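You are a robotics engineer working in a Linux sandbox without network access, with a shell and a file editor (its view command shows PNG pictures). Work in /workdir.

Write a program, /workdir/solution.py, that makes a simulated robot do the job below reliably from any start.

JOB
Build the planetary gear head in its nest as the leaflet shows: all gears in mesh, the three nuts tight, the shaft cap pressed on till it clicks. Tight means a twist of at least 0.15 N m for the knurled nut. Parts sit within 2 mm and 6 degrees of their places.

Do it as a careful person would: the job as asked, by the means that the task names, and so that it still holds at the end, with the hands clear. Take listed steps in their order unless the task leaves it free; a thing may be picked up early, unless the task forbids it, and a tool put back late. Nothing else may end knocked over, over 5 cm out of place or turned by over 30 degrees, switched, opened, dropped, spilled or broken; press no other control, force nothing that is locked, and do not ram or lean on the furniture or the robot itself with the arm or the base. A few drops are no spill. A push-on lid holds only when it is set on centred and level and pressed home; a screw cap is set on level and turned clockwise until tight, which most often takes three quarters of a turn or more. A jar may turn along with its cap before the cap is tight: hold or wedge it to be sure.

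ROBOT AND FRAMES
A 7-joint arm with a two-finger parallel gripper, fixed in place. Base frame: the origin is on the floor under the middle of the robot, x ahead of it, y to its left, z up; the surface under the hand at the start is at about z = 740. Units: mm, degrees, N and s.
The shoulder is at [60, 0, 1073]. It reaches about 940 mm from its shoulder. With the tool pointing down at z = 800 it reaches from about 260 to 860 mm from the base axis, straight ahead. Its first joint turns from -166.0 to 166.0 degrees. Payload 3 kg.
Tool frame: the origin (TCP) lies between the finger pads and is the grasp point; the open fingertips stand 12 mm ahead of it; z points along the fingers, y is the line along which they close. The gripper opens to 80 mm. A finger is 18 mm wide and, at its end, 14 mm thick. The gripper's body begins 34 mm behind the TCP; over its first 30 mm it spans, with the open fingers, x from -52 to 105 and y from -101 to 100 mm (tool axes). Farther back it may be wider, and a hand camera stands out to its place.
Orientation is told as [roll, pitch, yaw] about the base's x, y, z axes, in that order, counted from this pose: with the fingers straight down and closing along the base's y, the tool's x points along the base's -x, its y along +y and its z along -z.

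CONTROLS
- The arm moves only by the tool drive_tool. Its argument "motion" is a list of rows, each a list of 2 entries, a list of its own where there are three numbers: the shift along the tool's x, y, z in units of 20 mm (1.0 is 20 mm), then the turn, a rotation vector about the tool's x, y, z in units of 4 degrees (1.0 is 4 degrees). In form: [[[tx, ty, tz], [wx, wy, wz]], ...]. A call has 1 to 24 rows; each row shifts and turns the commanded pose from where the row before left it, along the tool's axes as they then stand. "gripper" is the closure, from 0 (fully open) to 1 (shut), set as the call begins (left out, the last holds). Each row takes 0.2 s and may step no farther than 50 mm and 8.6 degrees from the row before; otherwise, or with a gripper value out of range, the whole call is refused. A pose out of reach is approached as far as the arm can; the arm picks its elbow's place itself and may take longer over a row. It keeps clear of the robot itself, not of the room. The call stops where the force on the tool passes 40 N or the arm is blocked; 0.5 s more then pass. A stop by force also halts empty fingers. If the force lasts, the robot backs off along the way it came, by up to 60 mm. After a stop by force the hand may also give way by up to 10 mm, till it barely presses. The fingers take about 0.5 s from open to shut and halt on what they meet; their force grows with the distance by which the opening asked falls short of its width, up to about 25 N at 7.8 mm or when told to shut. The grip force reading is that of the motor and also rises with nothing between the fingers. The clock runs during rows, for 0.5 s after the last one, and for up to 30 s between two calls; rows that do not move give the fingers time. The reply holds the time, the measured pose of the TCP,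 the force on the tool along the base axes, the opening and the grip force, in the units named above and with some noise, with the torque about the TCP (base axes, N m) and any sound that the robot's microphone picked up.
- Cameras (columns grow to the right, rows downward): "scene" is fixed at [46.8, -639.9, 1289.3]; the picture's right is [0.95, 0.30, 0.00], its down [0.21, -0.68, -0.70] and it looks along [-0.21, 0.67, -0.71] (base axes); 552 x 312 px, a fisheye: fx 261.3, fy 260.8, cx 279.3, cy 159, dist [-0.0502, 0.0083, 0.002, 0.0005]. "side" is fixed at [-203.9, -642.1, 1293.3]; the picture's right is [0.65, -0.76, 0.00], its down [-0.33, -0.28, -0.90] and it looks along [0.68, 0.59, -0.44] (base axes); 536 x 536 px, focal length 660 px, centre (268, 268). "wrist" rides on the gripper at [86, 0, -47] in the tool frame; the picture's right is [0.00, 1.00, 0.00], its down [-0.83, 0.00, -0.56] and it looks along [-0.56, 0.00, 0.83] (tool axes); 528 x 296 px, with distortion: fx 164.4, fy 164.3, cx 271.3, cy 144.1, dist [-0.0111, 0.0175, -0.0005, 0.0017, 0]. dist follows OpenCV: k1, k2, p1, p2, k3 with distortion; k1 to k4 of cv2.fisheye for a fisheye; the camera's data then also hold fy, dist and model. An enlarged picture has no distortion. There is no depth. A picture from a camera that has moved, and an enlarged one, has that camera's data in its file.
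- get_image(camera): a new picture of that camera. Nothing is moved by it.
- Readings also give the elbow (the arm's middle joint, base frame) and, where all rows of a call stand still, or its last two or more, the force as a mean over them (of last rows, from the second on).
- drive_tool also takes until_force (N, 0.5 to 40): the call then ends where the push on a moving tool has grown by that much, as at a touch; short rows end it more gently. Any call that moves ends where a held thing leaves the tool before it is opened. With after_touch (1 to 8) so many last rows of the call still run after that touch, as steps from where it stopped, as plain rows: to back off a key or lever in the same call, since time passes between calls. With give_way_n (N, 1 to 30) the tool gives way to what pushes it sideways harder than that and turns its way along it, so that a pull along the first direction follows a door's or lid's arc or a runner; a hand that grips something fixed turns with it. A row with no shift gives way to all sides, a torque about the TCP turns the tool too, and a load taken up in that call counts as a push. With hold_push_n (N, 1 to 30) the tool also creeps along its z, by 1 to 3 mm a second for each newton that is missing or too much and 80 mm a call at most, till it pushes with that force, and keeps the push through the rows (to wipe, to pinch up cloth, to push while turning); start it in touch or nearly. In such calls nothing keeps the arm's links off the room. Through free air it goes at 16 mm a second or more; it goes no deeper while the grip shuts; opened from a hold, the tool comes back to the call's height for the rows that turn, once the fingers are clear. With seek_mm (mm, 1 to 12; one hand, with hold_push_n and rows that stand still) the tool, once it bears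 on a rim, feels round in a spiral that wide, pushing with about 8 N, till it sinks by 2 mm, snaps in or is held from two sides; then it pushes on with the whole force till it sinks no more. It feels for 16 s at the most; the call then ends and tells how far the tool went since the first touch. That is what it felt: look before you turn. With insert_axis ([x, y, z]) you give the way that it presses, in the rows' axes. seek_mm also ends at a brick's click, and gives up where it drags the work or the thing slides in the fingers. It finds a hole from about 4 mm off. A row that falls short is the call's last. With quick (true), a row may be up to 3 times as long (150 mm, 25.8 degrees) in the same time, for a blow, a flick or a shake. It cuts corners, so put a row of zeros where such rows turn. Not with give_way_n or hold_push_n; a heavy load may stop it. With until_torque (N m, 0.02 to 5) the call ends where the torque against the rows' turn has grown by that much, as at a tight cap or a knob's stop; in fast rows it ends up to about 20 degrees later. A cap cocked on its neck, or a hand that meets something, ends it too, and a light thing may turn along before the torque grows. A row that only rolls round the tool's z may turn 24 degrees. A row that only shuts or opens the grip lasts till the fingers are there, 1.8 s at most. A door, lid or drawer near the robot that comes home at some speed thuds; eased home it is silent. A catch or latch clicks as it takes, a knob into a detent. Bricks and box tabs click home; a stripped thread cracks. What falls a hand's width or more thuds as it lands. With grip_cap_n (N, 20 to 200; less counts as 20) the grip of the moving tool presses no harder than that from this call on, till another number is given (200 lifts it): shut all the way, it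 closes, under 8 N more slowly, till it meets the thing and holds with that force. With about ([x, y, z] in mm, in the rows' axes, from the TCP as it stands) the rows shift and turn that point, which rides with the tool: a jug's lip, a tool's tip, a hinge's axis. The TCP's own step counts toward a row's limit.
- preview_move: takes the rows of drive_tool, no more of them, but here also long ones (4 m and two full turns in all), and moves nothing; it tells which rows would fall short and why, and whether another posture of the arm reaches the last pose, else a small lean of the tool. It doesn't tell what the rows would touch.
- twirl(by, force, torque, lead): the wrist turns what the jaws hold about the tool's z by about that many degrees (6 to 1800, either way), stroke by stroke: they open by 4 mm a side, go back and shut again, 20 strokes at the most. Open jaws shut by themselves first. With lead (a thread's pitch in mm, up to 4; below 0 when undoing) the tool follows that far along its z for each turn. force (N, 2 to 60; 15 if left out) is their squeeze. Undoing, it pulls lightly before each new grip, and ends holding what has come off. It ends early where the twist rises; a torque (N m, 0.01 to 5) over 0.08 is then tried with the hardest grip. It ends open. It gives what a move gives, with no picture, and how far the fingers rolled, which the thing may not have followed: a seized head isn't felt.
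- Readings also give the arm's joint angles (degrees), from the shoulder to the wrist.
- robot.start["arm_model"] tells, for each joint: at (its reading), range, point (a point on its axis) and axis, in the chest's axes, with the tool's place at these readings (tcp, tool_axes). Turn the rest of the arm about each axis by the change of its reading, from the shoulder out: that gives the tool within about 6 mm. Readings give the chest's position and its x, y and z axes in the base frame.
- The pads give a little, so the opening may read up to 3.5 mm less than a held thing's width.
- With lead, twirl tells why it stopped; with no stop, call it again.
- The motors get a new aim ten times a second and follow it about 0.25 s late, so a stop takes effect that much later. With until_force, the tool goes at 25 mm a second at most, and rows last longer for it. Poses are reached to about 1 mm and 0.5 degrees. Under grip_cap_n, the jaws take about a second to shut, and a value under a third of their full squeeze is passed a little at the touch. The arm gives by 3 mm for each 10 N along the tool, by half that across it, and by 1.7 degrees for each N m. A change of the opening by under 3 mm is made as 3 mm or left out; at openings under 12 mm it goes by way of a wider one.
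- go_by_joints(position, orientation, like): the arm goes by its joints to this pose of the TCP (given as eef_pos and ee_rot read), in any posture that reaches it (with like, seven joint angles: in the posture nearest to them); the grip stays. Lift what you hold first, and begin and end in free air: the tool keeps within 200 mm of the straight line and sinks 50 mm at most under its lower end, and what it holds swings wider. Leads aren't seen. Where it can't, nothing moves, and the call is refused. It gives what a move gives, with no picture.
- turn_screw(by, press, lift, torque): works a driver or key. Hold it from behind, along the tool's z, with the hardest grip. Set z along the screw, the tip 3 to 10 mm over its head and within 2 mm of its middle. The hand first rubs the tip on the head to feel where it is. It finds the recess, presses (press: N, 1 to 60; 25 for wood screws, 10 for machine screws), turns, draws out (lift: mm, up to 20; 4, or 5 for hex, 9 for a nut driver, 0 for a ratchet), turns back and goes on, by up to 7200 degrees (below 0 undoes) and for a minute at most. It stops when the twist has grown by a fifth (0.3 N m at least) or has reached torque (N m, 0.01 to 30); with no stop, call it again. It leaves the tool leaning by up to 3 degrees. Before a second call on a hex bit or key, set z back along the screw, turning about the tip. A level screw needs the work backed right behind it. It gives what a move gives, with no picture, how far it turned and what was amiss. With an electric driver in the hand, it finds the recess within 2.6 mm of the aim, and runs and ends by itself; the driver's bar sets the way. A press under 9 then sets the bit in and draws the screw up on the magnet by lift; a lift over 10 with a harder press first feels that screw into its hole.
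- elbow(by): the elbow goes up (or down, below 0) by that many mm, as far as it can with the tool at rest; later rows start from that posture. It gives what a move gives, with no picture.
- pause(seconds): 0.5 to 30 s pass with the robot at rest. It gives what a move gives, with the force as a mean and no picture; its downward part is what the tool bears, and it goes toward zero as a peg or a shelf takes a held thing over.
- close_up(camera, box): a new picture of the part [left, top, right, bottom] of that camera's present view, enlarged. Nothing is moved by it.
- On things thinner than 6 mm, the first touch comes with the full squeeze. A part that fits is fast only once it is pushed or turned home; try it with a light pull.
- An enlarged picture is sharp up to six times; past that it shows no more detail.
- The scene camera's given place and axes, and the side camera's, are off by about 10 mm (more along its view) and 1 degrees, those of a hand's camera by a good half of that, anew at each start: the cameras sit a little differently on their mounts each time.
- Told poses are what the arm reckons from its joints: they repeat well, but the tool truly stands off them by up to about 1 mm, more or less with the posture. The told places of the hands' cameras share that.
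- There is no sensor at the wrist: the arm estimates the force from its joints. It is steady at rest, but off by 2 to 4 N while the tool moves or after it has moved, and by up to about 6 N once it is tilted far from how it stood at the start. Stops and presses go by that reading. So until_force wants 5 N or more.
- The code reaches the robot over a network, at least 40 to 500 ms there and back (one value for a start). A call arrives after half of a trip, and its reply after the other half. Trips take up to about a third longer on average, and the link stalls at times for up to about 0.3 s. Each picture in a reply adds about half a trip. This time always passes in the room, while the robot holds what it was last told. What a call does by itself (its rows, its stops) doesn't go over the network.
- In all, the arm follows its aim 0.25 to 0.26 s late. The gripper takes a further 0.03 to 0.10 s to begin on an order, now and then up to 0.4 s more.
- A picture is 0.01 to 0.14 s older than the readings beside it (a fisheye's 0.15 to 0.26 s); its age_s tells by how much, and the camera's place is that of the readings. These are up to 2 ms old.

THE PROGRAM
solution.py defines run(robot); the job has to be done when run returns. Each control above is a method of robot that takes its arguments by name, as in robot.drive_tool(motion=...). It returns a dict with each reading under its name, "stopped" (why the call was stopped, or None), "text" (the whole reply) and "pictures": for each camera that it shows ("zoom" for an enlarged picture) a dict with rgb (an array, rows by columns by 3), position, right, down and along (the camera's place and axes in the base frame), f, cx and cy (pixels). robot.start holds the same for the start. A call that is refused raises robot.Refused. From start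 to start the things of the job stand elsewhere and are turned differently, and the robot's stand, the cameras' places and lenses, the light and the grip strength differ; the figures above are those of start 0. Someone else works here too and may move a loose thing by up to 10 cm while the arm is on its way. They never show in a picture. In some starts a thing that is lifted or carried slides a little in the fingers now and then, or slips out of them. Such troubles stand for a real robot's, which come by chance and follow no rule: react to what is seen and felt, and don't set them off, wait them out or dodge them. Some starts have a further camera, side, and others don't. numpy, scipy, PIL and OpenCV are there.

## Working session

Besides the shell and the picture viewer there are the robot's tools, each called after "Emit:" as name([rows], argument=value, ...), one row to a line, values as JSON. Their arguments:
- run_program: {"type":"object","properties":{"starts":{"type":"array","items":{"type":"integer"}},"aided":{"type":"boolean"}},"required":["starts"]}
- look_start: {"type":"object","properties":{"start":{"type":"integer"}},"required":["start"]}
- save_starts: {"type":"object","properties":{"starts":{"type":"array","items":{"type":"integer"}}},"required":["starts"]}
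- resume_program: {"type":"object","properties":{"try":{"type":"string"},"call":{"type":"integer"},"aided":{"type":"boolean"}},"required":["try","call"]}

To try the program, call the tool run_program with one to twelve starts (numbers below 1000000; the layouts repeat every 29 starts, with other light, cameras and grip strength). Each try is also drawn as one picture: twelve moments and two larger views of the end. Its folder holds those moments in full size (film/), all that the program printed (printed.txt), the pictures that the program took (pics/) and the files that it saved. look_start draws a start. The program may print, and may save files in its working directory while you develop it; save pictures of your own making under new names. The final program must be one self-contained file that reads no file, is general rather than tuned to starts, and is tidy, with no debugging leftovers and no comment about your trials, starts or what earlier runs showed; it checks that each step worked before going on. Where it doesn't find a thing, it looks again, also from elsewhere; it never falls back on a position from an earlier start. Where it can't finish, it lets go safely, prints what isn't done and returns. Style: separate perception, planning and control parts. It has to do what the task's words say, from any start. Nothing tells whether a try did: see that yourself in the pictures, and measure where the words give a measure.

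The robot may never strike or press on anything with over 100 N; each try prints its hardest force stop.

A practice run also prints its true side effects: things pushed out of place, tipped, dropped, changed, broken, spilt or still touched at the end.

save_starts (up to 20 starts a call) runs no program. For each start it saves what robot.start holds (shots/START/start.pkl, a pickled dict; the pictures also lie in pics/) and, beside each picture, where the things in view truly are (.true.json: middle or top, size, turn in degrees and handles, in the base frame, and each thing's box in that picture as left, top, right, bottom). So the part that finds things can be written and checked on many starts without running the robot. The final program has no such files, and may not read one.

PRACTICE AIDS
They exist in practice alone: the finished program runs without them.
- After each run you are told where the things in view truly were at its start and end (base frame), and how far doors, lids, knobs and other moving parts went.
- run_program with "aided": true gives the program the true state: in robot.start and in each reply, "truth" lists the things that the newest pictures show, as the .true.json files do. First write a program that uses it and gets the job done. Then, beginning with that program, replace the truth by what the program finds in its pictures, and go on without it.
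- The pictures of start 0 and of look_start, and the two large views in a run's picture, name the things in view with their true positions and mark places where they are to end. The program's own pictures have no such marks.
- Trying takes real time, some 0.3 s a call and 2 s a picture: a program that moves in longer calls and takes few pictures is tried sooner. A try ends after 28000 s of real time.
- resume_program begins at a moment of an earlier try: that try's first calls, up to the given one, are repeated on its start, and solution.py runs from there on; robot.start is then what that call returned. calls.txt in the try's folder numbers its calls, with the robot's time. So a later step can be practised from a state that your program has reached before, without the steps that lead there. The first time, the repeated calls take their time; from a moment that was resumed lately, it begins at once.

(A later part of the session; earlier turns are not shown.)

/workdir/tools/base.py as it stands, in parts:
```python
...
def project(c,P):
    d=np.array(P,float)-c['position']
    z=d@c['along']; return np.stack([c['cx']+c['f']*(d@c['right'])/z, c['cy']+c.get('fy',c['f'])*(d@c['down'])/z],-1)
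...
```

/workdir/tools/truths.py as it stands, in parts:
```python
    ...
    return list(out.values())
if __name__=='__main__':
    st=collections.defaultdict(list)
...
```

View /workdir/view/a.png

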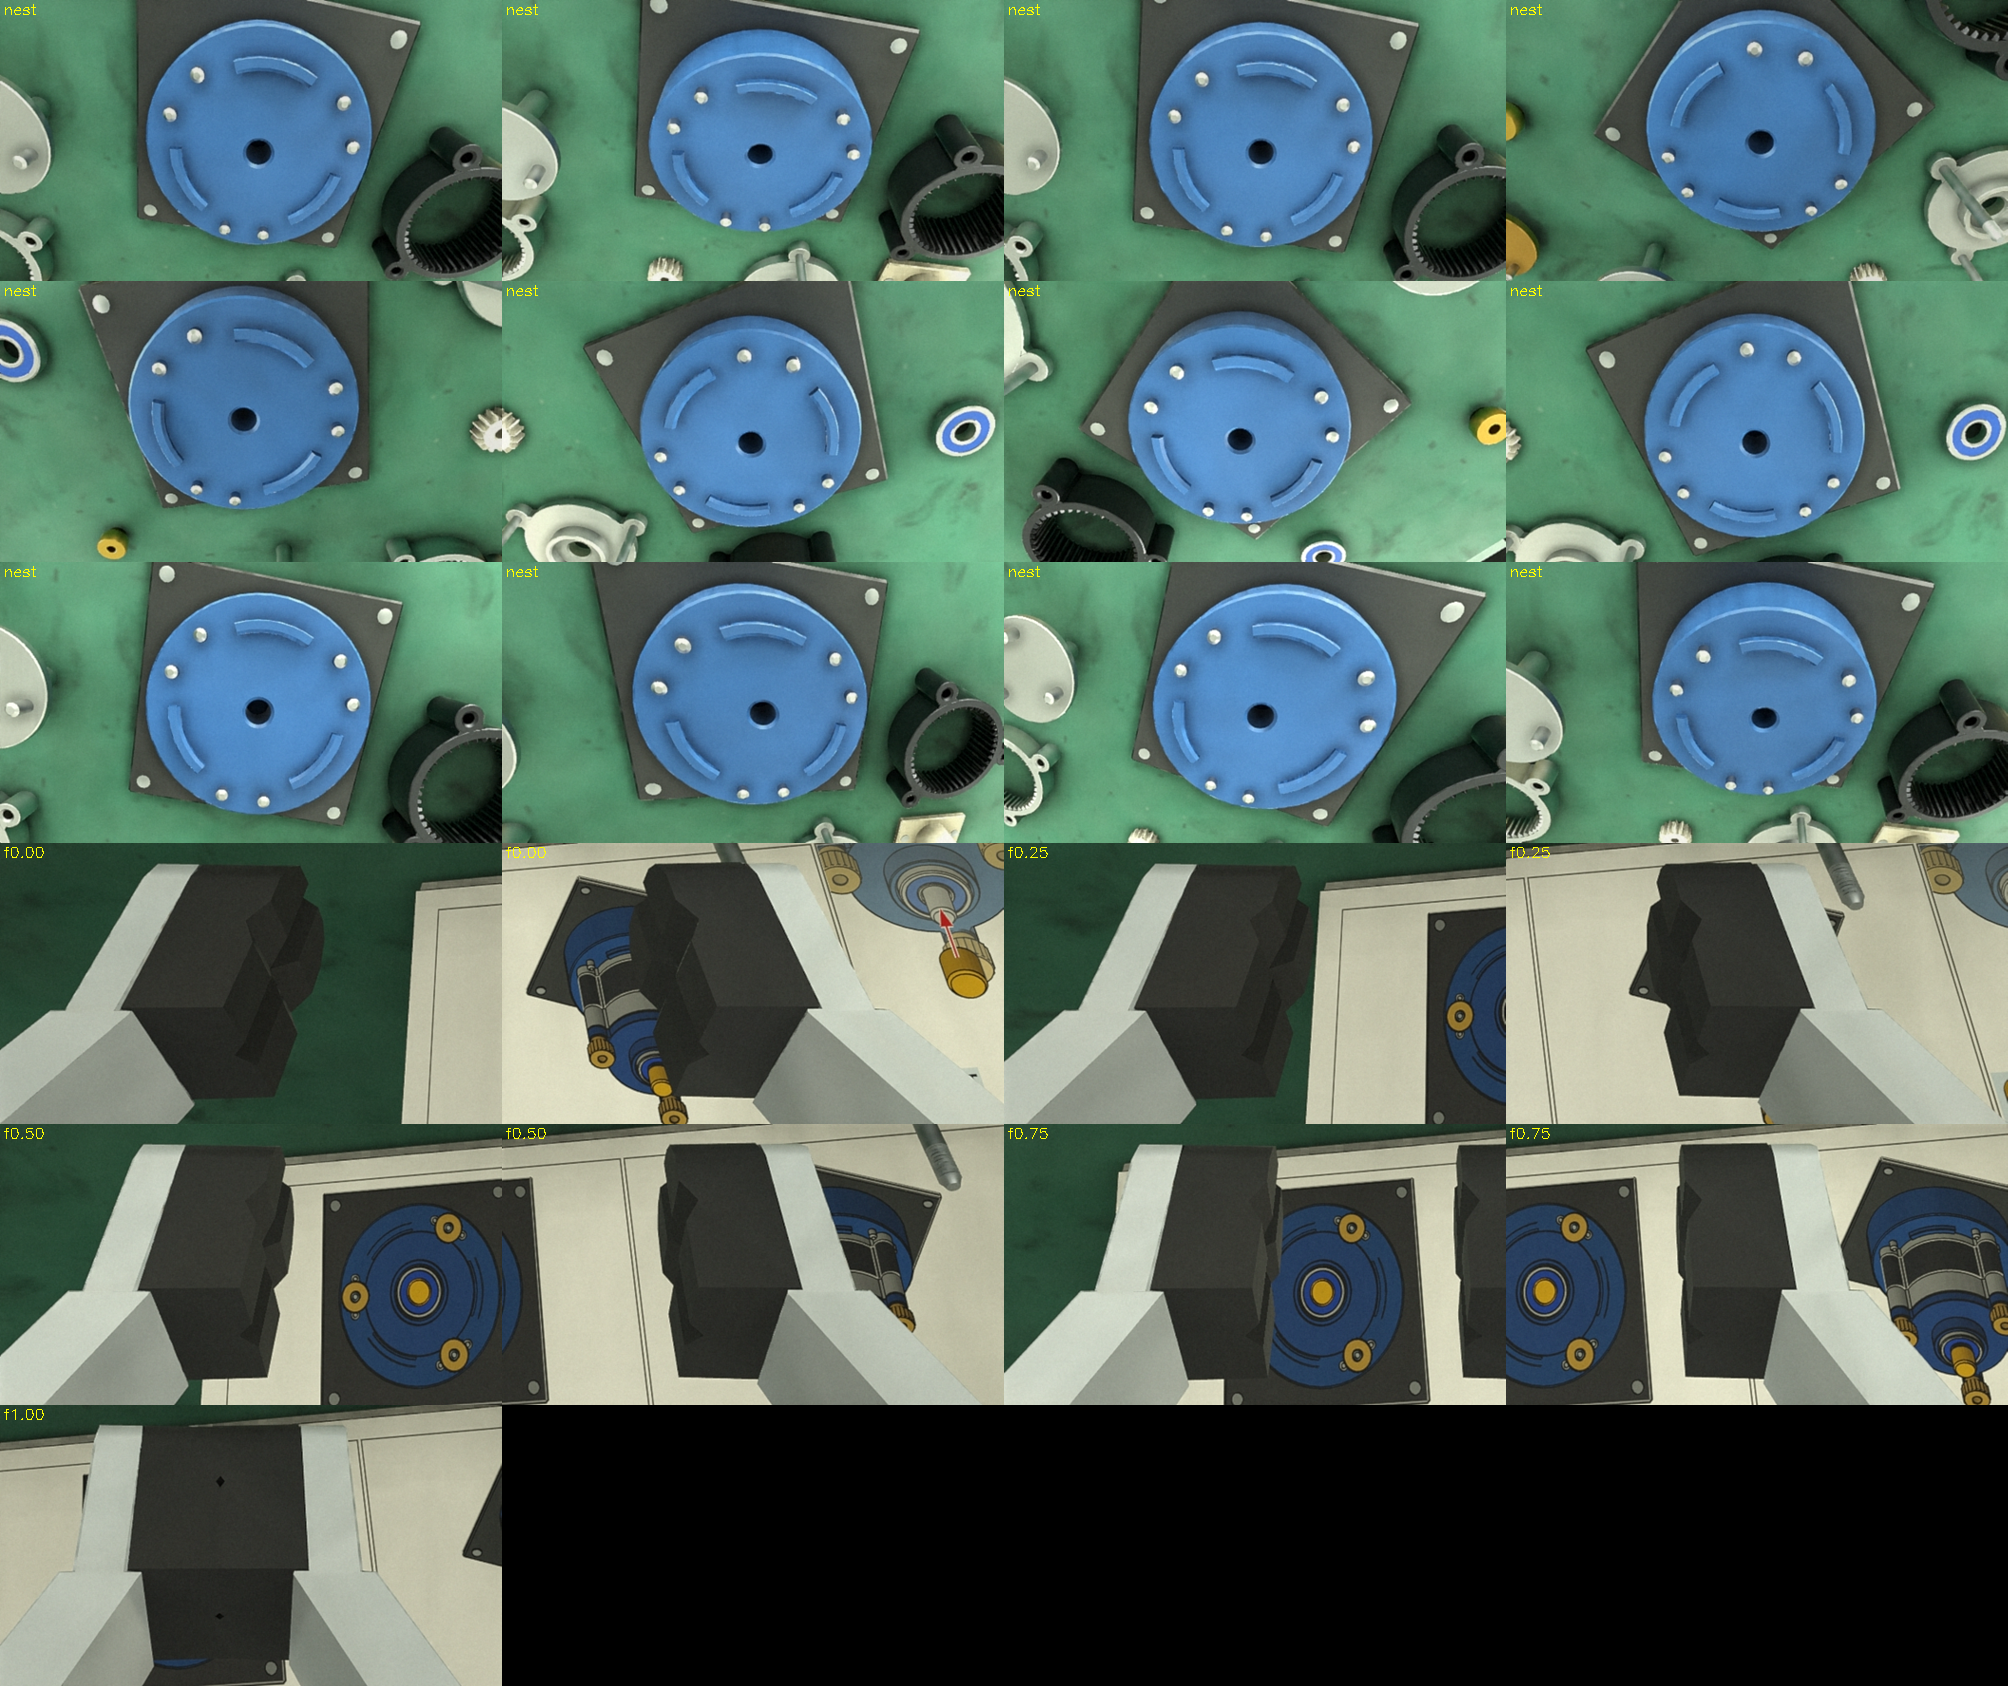

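View /workdir/view/b.png

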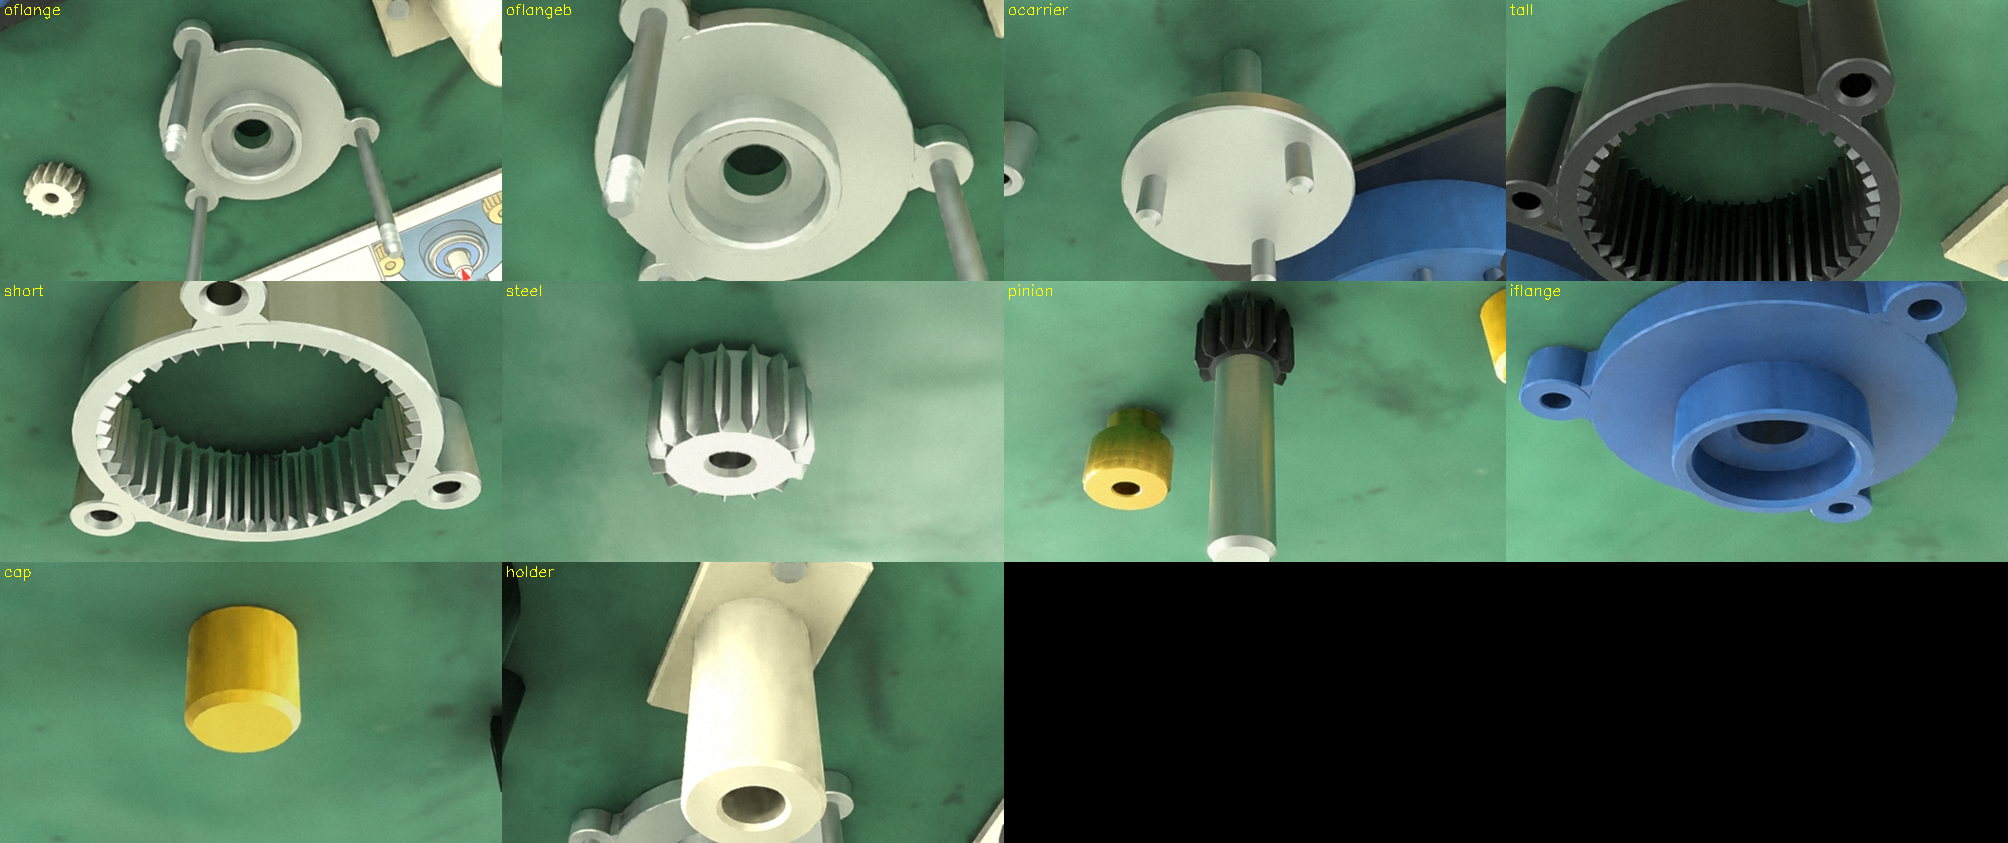

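View /workdir/view/c.png

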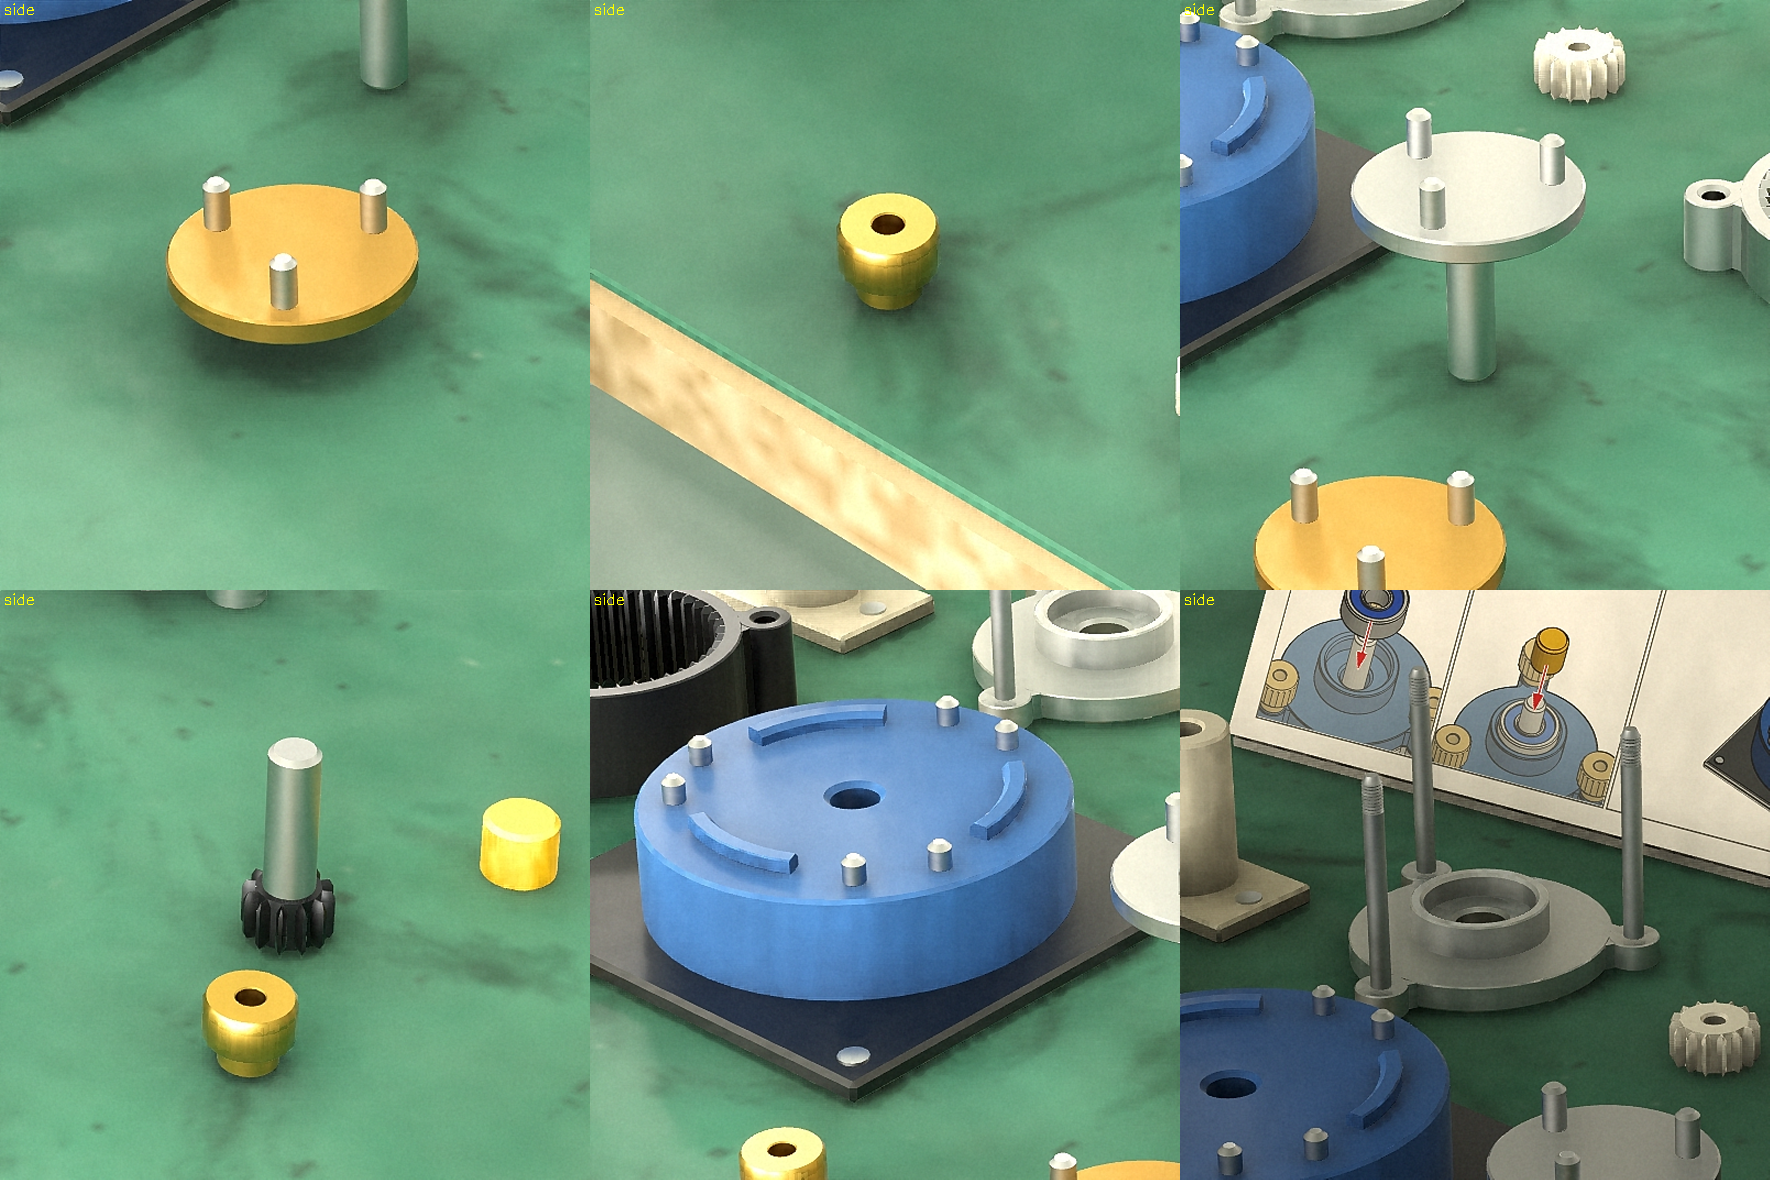

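```bash
cd /workdir; cat > tools/meas.py <<'E'
import numpy as np, cv2, pickle
from scipy.spatial.transform import Rotation as Rot
from scipy.optimize import least_squares
from scipy import ndimage as ndi
class V:
    def __init__(s,z,cal=np.zeros(7)):
        s.z=z; s.rgb=z['rgb']; s.img=cv2.GaussianBlur(z['rgb'].astype(np.float32),(0,0),0.7); s.set(cal)
    def set(s,cal):
        z=s.z; A=np.array([z['right'],z['down'],z['along']]); u,_,vt=np.linalg.svd(A); A=u@vt
        s.pos=z['position']+A.T@cal[:3]; s.A=Rot.from_rotvec(np.radians(cal[3:6])).as_matrix().T@A
        s.f=z['f']*(1+cal[6]/100); s.c=np.array([z['cx'],z['cy']])-0.5
        return s
    def proj(s,P):
        q=(np.asarray(P,float)-s.pos)@s.A.T; return s.c+s.f*q[...,:2]/q[...,2:]
    def ray(s,uv):
        uv=np.asarray(uv,float); return np.concatenate([(uv-s.c)/s.f,np.ones(uv.shape[:-1]+(1,))],-1)@s.A
    def plane(s,uv,z):
        d=s.ray(uv); return s.pos+d*((z-s.pos[2])/d[...,2:])
    def sample(s,uv,img=None):
        img=s.img if img is None else img
        return np.stack([ndi.map_coordinates(img[...,k],[uv[...,1],uv[...,0]],order=1,cval=np.nan) for k in range(3)],-1)
    def rect(s,c,half,res,yaw=0):
        g=np.arange(-half,half+1e-6,res); X,Y=np.meshgrid(g,-g)
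        cs,sn=np.cos(np.radians(yaw)),np.sin(np.radians(yaw))
        P=np.stack([c[0]+cs*X-sn*Y,c[1]+sn*X+cs*Y,np.full_like(X,c[2])],-1); uv=s.proj(P).astype(np.float32)
        return cv2.remap(s.rgb,uv[...,0],uv[...,1],cv2.INTER_CUBIC)
def circ(c,n=48):
    a=np.linspace(0,2*np.pi,n,endpoint=False); return np.stack([c[0]+c[3]*np.cos(a),c[1]+c[3]*np.sin(a),np.full(n,c[2])],-1)
def edges(v,c,w,n=48):
    uv=v.proj(circ(c,n)); t=np.roll(uv,-1,0)-np.roll(uv,1,0); nr=np.stack([t[:,1],-t[:,0]],-1); nr/=np.linalg.norm(nr,axis=1)[:,None]
    s=np.arange(-w-1,w+1.01,0.25); pr=v.sample(uv[:,None]+s[None,:,None]*nr[:,None])
    g=np.linalg.norm(pr[:,4:]-pr[:,:-4],axis=-1); ss=s[2:-2]; ok=~np.isnan(g).any(1); g=np.nan_to_num(g)
    k=g.argmax(1); ok&=(k>0)&(k<len(ss)-1)&(g.max(1)>8)
    gw=np.clip(g-0.6*g.max(1,keepdims=True),0,None)*(np.abs(ss[None]-ss[k][:,None])<1.6)
    off=(gw*ss).sum(1)/(gw.sum(1)+1e-9)
    return uv+off[:,None]*nr,nr,ok
def draw(v,circles,sc=2,col=(255,0,0)):
    im=cv2.resize(v.rgb,None,fx=sc,fy=sc,interpolation=cv2.INTER_CUBIC)
    for c in circles:
        for p in v.proj(circ(c,int(24+c[3]*2))):
            q=((p+0.5)*sc-0.5).round().astype(int)
            if 0<=q[0]<im.shape[1] and 0<=q[1]<im.shape[0]: im[q[1]:q[1]+2,q[0]:q[0]+2]=col
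    return im
def grid(ims,cols,out):
    H=max(i.shape[0] for i in ims); W=max(i.shape[1] for i in ims)
    o=[cv2.copyMakeBorder(i,0,H-i.shape[0],0,W-i.shape[1],0) for i in ims]
    while len(o)%cols: o.append(np.zeros_like(o[0]))
    cv2.imwrite(out,np.vstack([np.hstack(o[i:i+cols]) for i in range(0,len(o),cols)])[...,::-1])
E
cat > tools/cal0.py <<'E'
from meas import *
log=pickle.load(open('/workdir/runs/007_start0/log.pkl','rb'))
vs=[V(e[1]) for e in log[:12]]
# blobs: light on dark
def blobs(v):
    g=v.rgb.min(2); m=(g>150).astype(np.uint8)
    n,l,st,ce=cv2.connectedComponentsWithStats(m); return np.array([ce[i] for i in range(1,n) if 40<st[i,4]<500 and st[i,4]>0.55*st[i,2]*st[i,3]])
v=vs[8]; 
for b in blobs(v): print(b.round(1), v.plane(b,744).round(1), v.plane(b,778).round(1))
print(v.plane([258/.95,(711-562)/.95],772))
E
cd tools; python3 cal0.py
```

```text
[175.3  12. ] [404.2  37.3 744. ] [408.8  45.7 778. ]
[404.9  56.5] [404.1 156.  744. ] [408.7 144.4 778. ]
[211.2  75.9] [431.5  59.4 744. ] [431.5  64.1 778. ]
[357.7 103.9] [431.7 137.8 744. ] [431.7 129.3 778. ]
[180.3 115. ] [454.3  46.1 744. ] [450.5  53.  778. ]
[371.2 149.5] [454.1 150.8 744. ] [450.4 140.2 778. ]
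[150.4 230.8] [522.8  37.5 744. ] [507.5  45.8 778. ]
[233.5 244.7] [522.8  85.9 744. ] [507.5  86.1 778. ]
[277. 252.] [522.7 111.6 744. ] [507.5 107.5 778. ]
[350.9 263.7] [522.4 155.9 744. ] [507.1 144.4 778. ]
[462.841289    96.62499308 772.        ]
```

```bash
cd /workdir/tools; cat > cal0.py <<'E'
from meas import *
np.set_printoptions(precision=3,suppress=True,linewidth=150)
log=pickle.load(open('/workdir/runs/007_start0/log.pkl','rb'))
vs=[V(e[1]) for e in log[:12]]
def blobs(v):
    g=v.rgb.min(2); m=(g>150).astype(np.uint8)
    n,l,st,ce=cv2.connectedComponentsWithStats(m); return np.array([ce[i] for i in range(1,n) if 40<st[i,4]<500 and st[i,4]>0.55*st[i,2]*st[i,3]])
P=np.array([[404,37,744],[404,156,744],[522.5,37.5,744],[522.5,156,744],[431.5,64,778],[431.7,129,778],[450.5,53,778],[450.4,140,778],[507.5,86,778],[507.5,107.5,778]])
B=[blobs(v) for v in vs]; cal=np.zeros(7)
for it,gate in enumerate((25,10,4)):
    obs=[]
    for i,v in enumerate(vs):
        uv=v.set(cal).proj(P)
        for j in range(len(P)):
            d=np.linalg.norm(B[i]-uv[j],axis=1); k=d.argmin()
            if d[k]<gate: obs.append((i,j,B[i][k]))
    def res(x):
        c=np.r_[x[:6],0]; Q=x[6:].reshape(-1,3)
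        for v in vs: v.set(c)
        return np.concatenate([vs[i].proj(Q[j])-b for i,j,b in obs])
    r=least_squares(res,np.r_[cal[:6],P.ravel()],loss='soft_l1',f_scale=0.5); cal=np.r_[r.x[:6],0]; P=r.x[6:].reshape(-1,3)
    print(len(obs),cal,np.median(np.abs(r.fun)))
print(P)
C=np.array([[*p,4.0] for p in P[:4]]+[[*P[:4,:2].mean(0),772,6.3],[*P[:4,:2].mean(0),771,56]])
for it,w in enumerate((3,2,1.5,1.5)):
    obs=[]
    for i,v in enumerate(vs):
        v.set(cal)
        for j,c in enumerate(C[:4]):
            e,nr,ok=edges(v,c,w)
            if ok.mean()>0.9 and np.linalg.norm(B[i]-v.proj(c[:3]),axis=1).min()<1.5: obs.append((i,j,e,nr,ok))
    def res(x):
        Q=x[7:].reshape(-1,4)
        for v in vs: v.set(x[:7])
        return np.concatenate([((vs[i].proj(circ(Q[j]))-e)*nr).sum(1)[ok] for i,j,e,nr,ok in obs]+[[x[6]*1000]])
    r=least_squares(res,np.r_[cal,C[:4].ravel()],loss='soft_l1',f_scale=0.3); cal=r.x[:7]; C[:4]=r.x[7:].reshape(-1,4)
    print(len(obs),cal,np.median(np.abs(r.fun)))
print(C)
for i,j,e,nr,ok in obs:
    d=((vs[i].proj(circ(C[j]))-e)*nr).sum(1); print(i,j,np.linalg.lstsq(nr[ok],d[ok],rcond=None)[0])
np.save('cal_s0.npy',cal)
grid([draw(v.set(cal),C) for v in vs[:4]],2,'../view/a.png')
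E
python3 cal0.py
```

```text
109 [ 2.577 -1.841 -2.349 -0.261  0.029  0.122  0.   ] 0.19545020452982698
109 [ 2.577 -1.841 -2.349 -0.261  0.029  0.122  0.   ] 0.19544931514997899
109 [ 2.577 -1.841 -2.349 -0.261  0.029  0.122  0.   ] 0.19544931514997899
[[402.263  40.515 747.839]
 [402.378 158.011 747.491]
 [519.974  40.271 747.668]
 [520.172 157.956 747.428]
 [429.307  66.277 779.5  ]
 [429.497 132.21  779.535]
 [448.173  55.324 779.587]
 [448.318 143.018 779.702]
 [505.44   88.248 779.936]
 [505.408 109.907 779.946]]
34 [ 2.775 -2.219 -2.677 -0.318 -0.011  0.109  0.   ] 0.11152501043147295
35 [ 2.823 -2.251 -2.682 -0.324 -0.019  0.106  0.   ] 0.11088519282574835
35 [ 2.823 -2.251 -2.682 -0.324 -0.02   0.106  0.   ] 0.11117503394894719
35 [ 2.823 -2.251 -2.682 -0.324 -0.02   0.106  0.   ] 0.11111902585046803
[[402.125  40.146 747.046   4.021]
 [402.268 158.15  747.097   4.014]
 [520.069  40.099 747.262   4.032]
 [520.224 158.043 747.148   4.021]
 [461.197  99.189 772.      6.3  ]
 [461.197  99.189 771.     56.   ]]
0 1 [-0.11  0.35]
0 2 [0.193 0.238]
0 3 [-0.015  0.157]
1 1 [-0.328 -0.141]
1 2 [-0.262 -0.117]
1 3 [-0.482 -0.27 ]
2 1 [-0.043 -0.063]
2 2 [0.036 0.11 ]
2 3 [0.001 0.004]
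3 3 [-0.202 -0.295]
4 0 [0.114 0.082]
4 1 [ 0.051 -0.145]
4 2 [ 0.031 -0.035]
5 1 [ 0.238 -0.053]
5 2 [ 0.051 -0.097]
5 3 [ 0.228 -0.028]
6 0 [ 0.019 -0.041]
6 1 [-0.124  0.316]
6 3 [-0.355  0.084]
7 1 [ 0.079 -0.13 ]
7 2 [ 0.108 -0.191]
7 3 [ 0.068 -0.139]
8 0 [ 0.126 -0.062]
8 1 [0.167 0.06 ]
8 2 [ 0.174 -0.086]
8 3 [-0.011  0.126]
9 1 [-0.04  0.03]
9 2 [ 0.09  -0.024]
9 3 [-0.035  0.007]
10 1 [ 0.264 -0.163]
10 2 [0.054 0.027]
10 3 [0.048 0.033]
11 1 [-0.247  0.139]
11 2 [-0.225  0.302]
11 3 [-0.128  0.255]
```

```bash
cd /workdir/tools; cat > parts0.py <<'E'
from meas import *
np.set_printoptions(precision=2,suppress=True,linewidth=150)
cal=np.load('cal_s0.npy')
L={e[0]:V(e[1],cal) for e in pickle.load(open('/workdir/runs/006_start0/log.pkl','rb'))[:28]}
L.update({e[0]+'2':V(e[1],cal) for e in pickle.load(open('/workdir/runs/007_start0/log.pkl','rb'))[:31]})
def R(n,c,half):
    res=half/240; im=L[n].rect(c,half,res).copy()
    st=10 if half>25 else 5
    for k in np.arange(-(half//st)*st,half+.1,st):
        p=int(round(240+k/res)); cv2.line(im,(p,236),(p,244),(255,0,0)); cv2.line(im,(236,p),(244,p),(255,0,0))
    cv2.putText(im,'%s z%.0f tick%d'%(n,c[2],st),(3,14),0,0.5,(255,255,0),1); return im
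if __name__=='__main__':
  grid([R('nest0',[461.2,99.1,772],65),R('oflange0',[599,150,746],56),R('bearing0',[346,146,750],18),R('ocarrier0',[467,-22,793],32),
      R('scarrier0',[379,-74,758],32),R('tall0',[485,233,771],56),R('short0',[583,-66,759],56),R('steel0',[382,332,752],15),
      R('nylon0',[301,-256,751],15),R('pinion0',[450,-201,752],15),R('iflange0',[592,-289,748],56),R('nut0',[285,-182,756],15)],4,'../view/a.png')
E
python3 parts0.py
```

```text
(no output)
```

View /workdir/view/a.png

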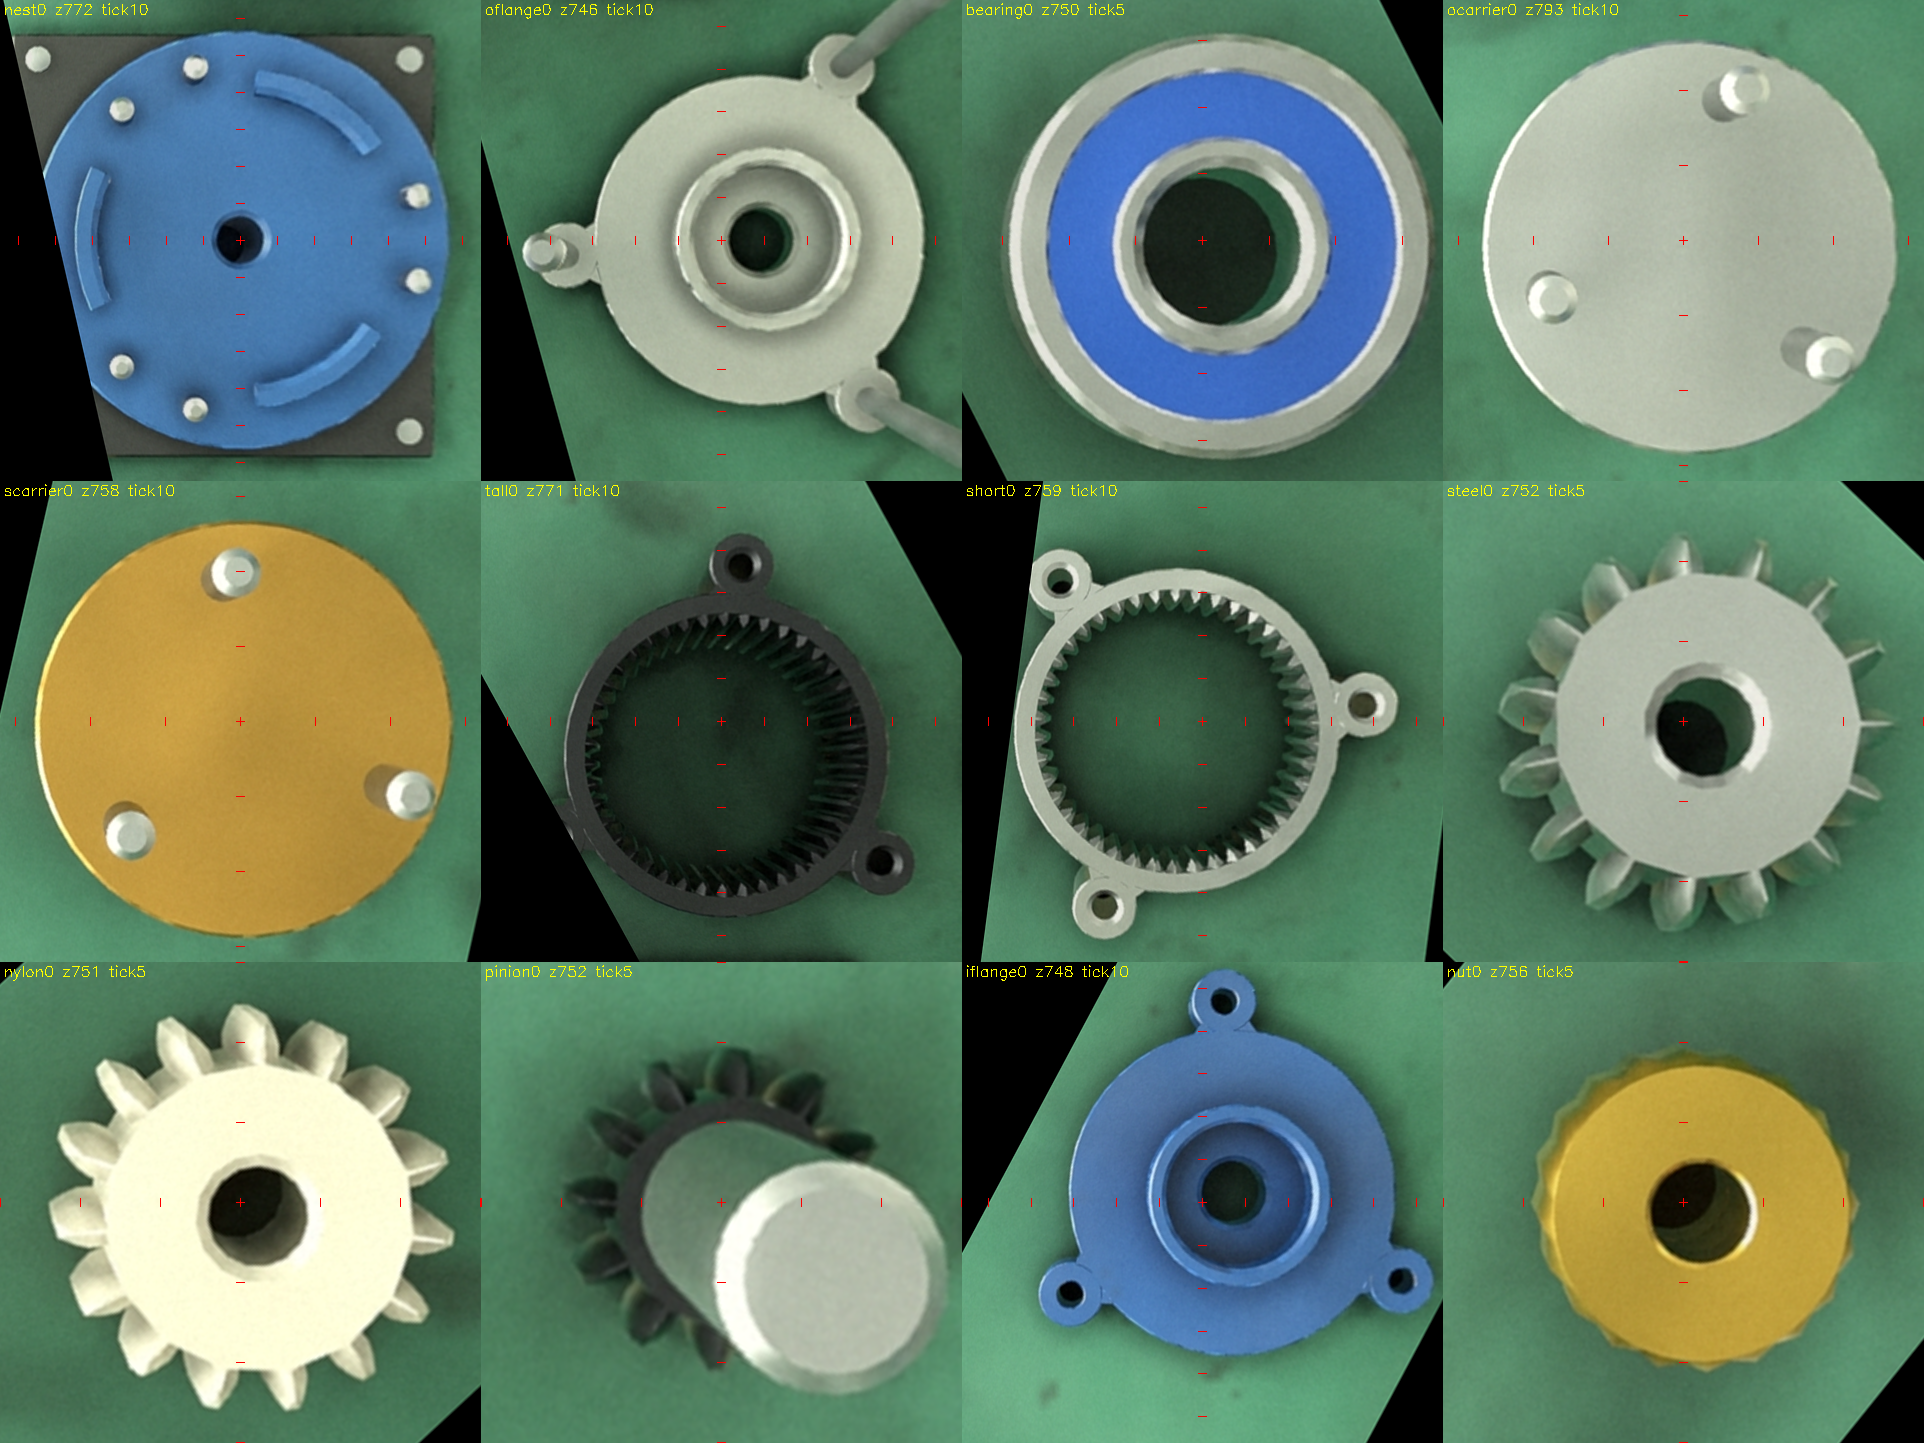

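```bash
cd /workdir/tools; cat > parts1.py <<'E'
from parts0 import *
import sys
def fit(names,xy,cs,yaw=0,ws=(5,3,2,1.5,1.2,1.2)):
    # cs: (R,phi,z,r,mode)  R>0: threefold; mode: all/near/far
    vs=[L[n] if isinstance(n,str) else n for n in names]
    x=np.r_[xy,yaw,np.array([[c[0],c[2],c[3]] for c in cs],float).ravel()]; x0=x.copy()
    def circles(x):
        o=[]
        for c,(Rr,z,r) in zip(cs,x[3:].reshape(-1,3)):
            if c[0]==0: o.append(([x[0],x[1],z,r],c[4]))
            else:
                for k in range(3):
                    a=np.radians(x[2]+c[1]+120*k); o.append(([x[0]+Rr*np.cos(a),x[1]+Rr*np.sin(a),z,r],c[4]))
        return o
    for w in ws:
        obs=[]
        for v in vs:
            for j,(c,m) in enumerate(circles(x)):
                e,nr,ok=edges(v,c,w*v.f/700+0.5,64); P=circ(c,64); s=((P-c[:3])[:,:2]@(v.pos-c[:3])[:2])/c[3]/np.linalg.norm((v.pos-c[:3])[:2])
                if m=='near': ok&=s>0.1
                if m=='far': ok&=s<-0.1
                if m=='out': ok&=((P-c[:3])[:,:2]@(np.array(c[:2])-x[:2]))>0
                obs.append((v,j,e,nr,ok))
        def res(x):
            C=circles(x); return np.concatenate([((v.proj(circ(C[j][0],64))-e)*nr).sum(1)[ok] for v,j,e,nr,ok in obs]+[(x-x0)*0.02])
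        x=least_squares(res,x,loss='cauchy',f_scale=0.5).x
    print(names[0] if isinstance(names[0],str) else 'nest',x[:3]); 
    for c,q in zip(cs,x[3:].reshape(-1,3)): print('    ',c,'-> R %.2f z %.2f r %.2f'%(q[0],q[1]-740,q[2]))
    return [draw(v,[c for c,m in circles(x)],1.2) for v in vs[:3]]
ims=[]
nv=[V(e[1],cal) for e in pickle.load(open('/workdir/runs/007_start0/log.pkl','rb'))[:12]]
ims+=fit(nv,[461.2,99.1],[(0,0,773,56,'far'),(0,0,773,7.8,'all'),(0,0,772,6.3,'far'),(45.5,13.8,781,1.6,'all'),(45.5,-13.8,781,1.6,'all')])
ims+=fit(['oflange0','oflange1','oflange2','oflangeb2'],[607.5,150.3],[(0,0,746,38,'far'),(0,0,740,38,'near'),(0,0,756,20,'far'),(0,0,756,17.5,'all'),(0,0,740,7,'far'),(45,0,746,7.3,'out')],-176)
ims+=fit(['bearing0','bearing1','bearing1'],[347,145.6],[(0,0,750,13,'all'),(0,0,750,8.1,'all'),(0,0,749,16,'far'),(0,0,749,6.1,'near'),(0,0,741,6.1,'far')])
ims+=fit(['ocarrier0','ocarrier1','ocarrier2'],[467.8,-22.9],[(0,0,793,27.5,'far'),(20.25,0,804,1.8,'all')],-42)
grid(ims,3,'../view/a.png');ims=[]
ims+=fit(['scarrier0','scarrier1','scarrier1'],[379.6,-75],[(0,0,758,27.5,'far'),(20.25,0,769,1.8,'all')],-22)
ims+=fit(['short0','short1','short2'],[576.5,-68],[(0,0,759,37.6,'far'),(45,0,759,7.3,'out'),(45,0,759,4.5,'all'),(45,0,758,3.2,'far')],8)
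ims+=fit(['iflange0','iflange1','iflange2'],[599,-286.3],[(0,0,748,38,'far'),(0,0,758,20,'far'),(0,0,758,17.5,'all'),(0,0,740,7,'far'),(45,0,748,7.3,'out'),(45,0,747,3.2,'far')],-148)
ims+=fit(['steel0','steel1','steel2'],[383.3,331.9],[(0,0,752,9.4,'far'),(0,0,752,3.9,'all'),(0,0,751,3.1,'far')])
ims+=fit(['nut0','nut1','nut1'],[286,-182.6],[(0,0,756,9.2,'far'),(0,0,756,3.1,'all')])
grid(ims,3,'../view/b.png')
E
python3 parts1.py
```

```text
nest [461.09  99.13  -0.07]
     (0, 0, 773, 56, 'far') -> R -0.00 z 33.53 r 55.88
     (0, 0, 773, 7.8, 'all') -> R -0.00 z 32.84 r 6.32
     (0, 0, 772, 6.3, 'far') -> R -0.00 z 32.82 r 6.33
     (45.5, 13.8, 781, 1.6, 'all') -> R 45.77 z 39.56 r 2.99
     (45.5, -13.8, 781, 1.6, 'all') -> R 45.77 z 39.58 r 2.99
oflange0 [ 607.44  150.   -175.59]
     (0, 0, 746, 38, 'far') -> R -0.00 z 7.94 r 37.90
     (0, 0, 740, 38, 'near') -> R -0.00 z 1.41 r 38.28
     (0, 0, 756, 20, 'far') -> R -0.00 z 17.89 r 19.66
     (0, 0, 756, 17.5, 'all') -> R 0.00 z 16.61 r 16.45
     (0, 0, 740, 7, 'far') -> R 0.00 z 1.47 r 7.45
     (45, 0, 746, 7.3, 'out') -> R 44.58 z 7.56 r 7.53
bearing0 [347.64 145.62   0.  ]
     (0, 0, 750, 13, 'all') -> R -0.00 z 9.66 r 13.07
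     (0, 0, 750, 8.1, 'all') -> R 0.00 z 9.56 r 8.21
     (0, 0, 749, 16, 'far') -> R 0.00 z 9.12 r 16.01
     (0, 0, 749, 6.1, 'near') -> R -0.00 z 8.95 r 5.93
     (0, 0, 741, 6.1, 'far') -> R 0.00 z 0.83 r 5.95
ocarrier0 [468.24 -22.97 -42.4 ]
     (0, 0, 793, 27.5, 'far') -> R 0.00 z 52.13 r 27.47
     (20.25, 0, 804, 1.8, 'all') -> R 20.23 z 63.78 r 1.78
scarrier0 [379.61 -75.09 -21.84]
     (0, 0, 758, 27.5, 'far') -> R -0.00 z 17.60 r 27.54
     (20.25, 0, 769, 1.8, 'all') -> R 20.25 z 29.39 r 1.79
short0 [576.99 -68.19   7.8 ]
     (0, 0, 759, 37.6, 'far') -> R -0.00 z 18.96 r 37.82
     (45, 0, 759, 7.3, 'out') -> R 44.51 z 18.82 r 7.54
     (45, 0, 759, 4.5, 'all') -> R 44.48 z 19.22 r 4.27
     (45, 0, 758, 3.2, 'far') -> R 44.48 z 17.92 r 3.04
iflange0 [ 598.86 -286.72 -147.63]
     (0, 0, 748, 38, 'far') -> R -0.00 z 7.97 r 37.95
     (0, 0, 758, 20, 'far') -> R 0.00 z 18.01 r 19.85
     (0, 0, 758, 17.5, 'all') -> R 0.00 z 18.16 r 17.19
     (0, 0, 740, 7, 'far') -> R 0.00 z 2.29 r 7.46
     (45, 0, 748, 7.3, 'out') -> R 44.54 z 7.84 r 7.54
     (45, 0, 747, 3.2, 'far') -> R 44.61 z 7.78 r 3.12
steel0 [383.54 331.79  -0.  ]
     (0, 0, 752, 9.4, 'far') -> R 0.00 z 12.23 r 9.39
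     (0, 0, 752, 3.9, 'all') -> R 0.00 z 11.25 r 3.11
     (0, 0, 751, 3.1, 'far') -> R -0.00 z 11.35 r 3.02
nut0 [ 286.08 -182.68    0.  ]
     (0, 0, 756, 9.2, 'far') -> R -0.00 z 16.14 r 9.25
     (0, 0, 756, 3.1, 'all') -> R -0.00 z 15.73 r 3.13
```

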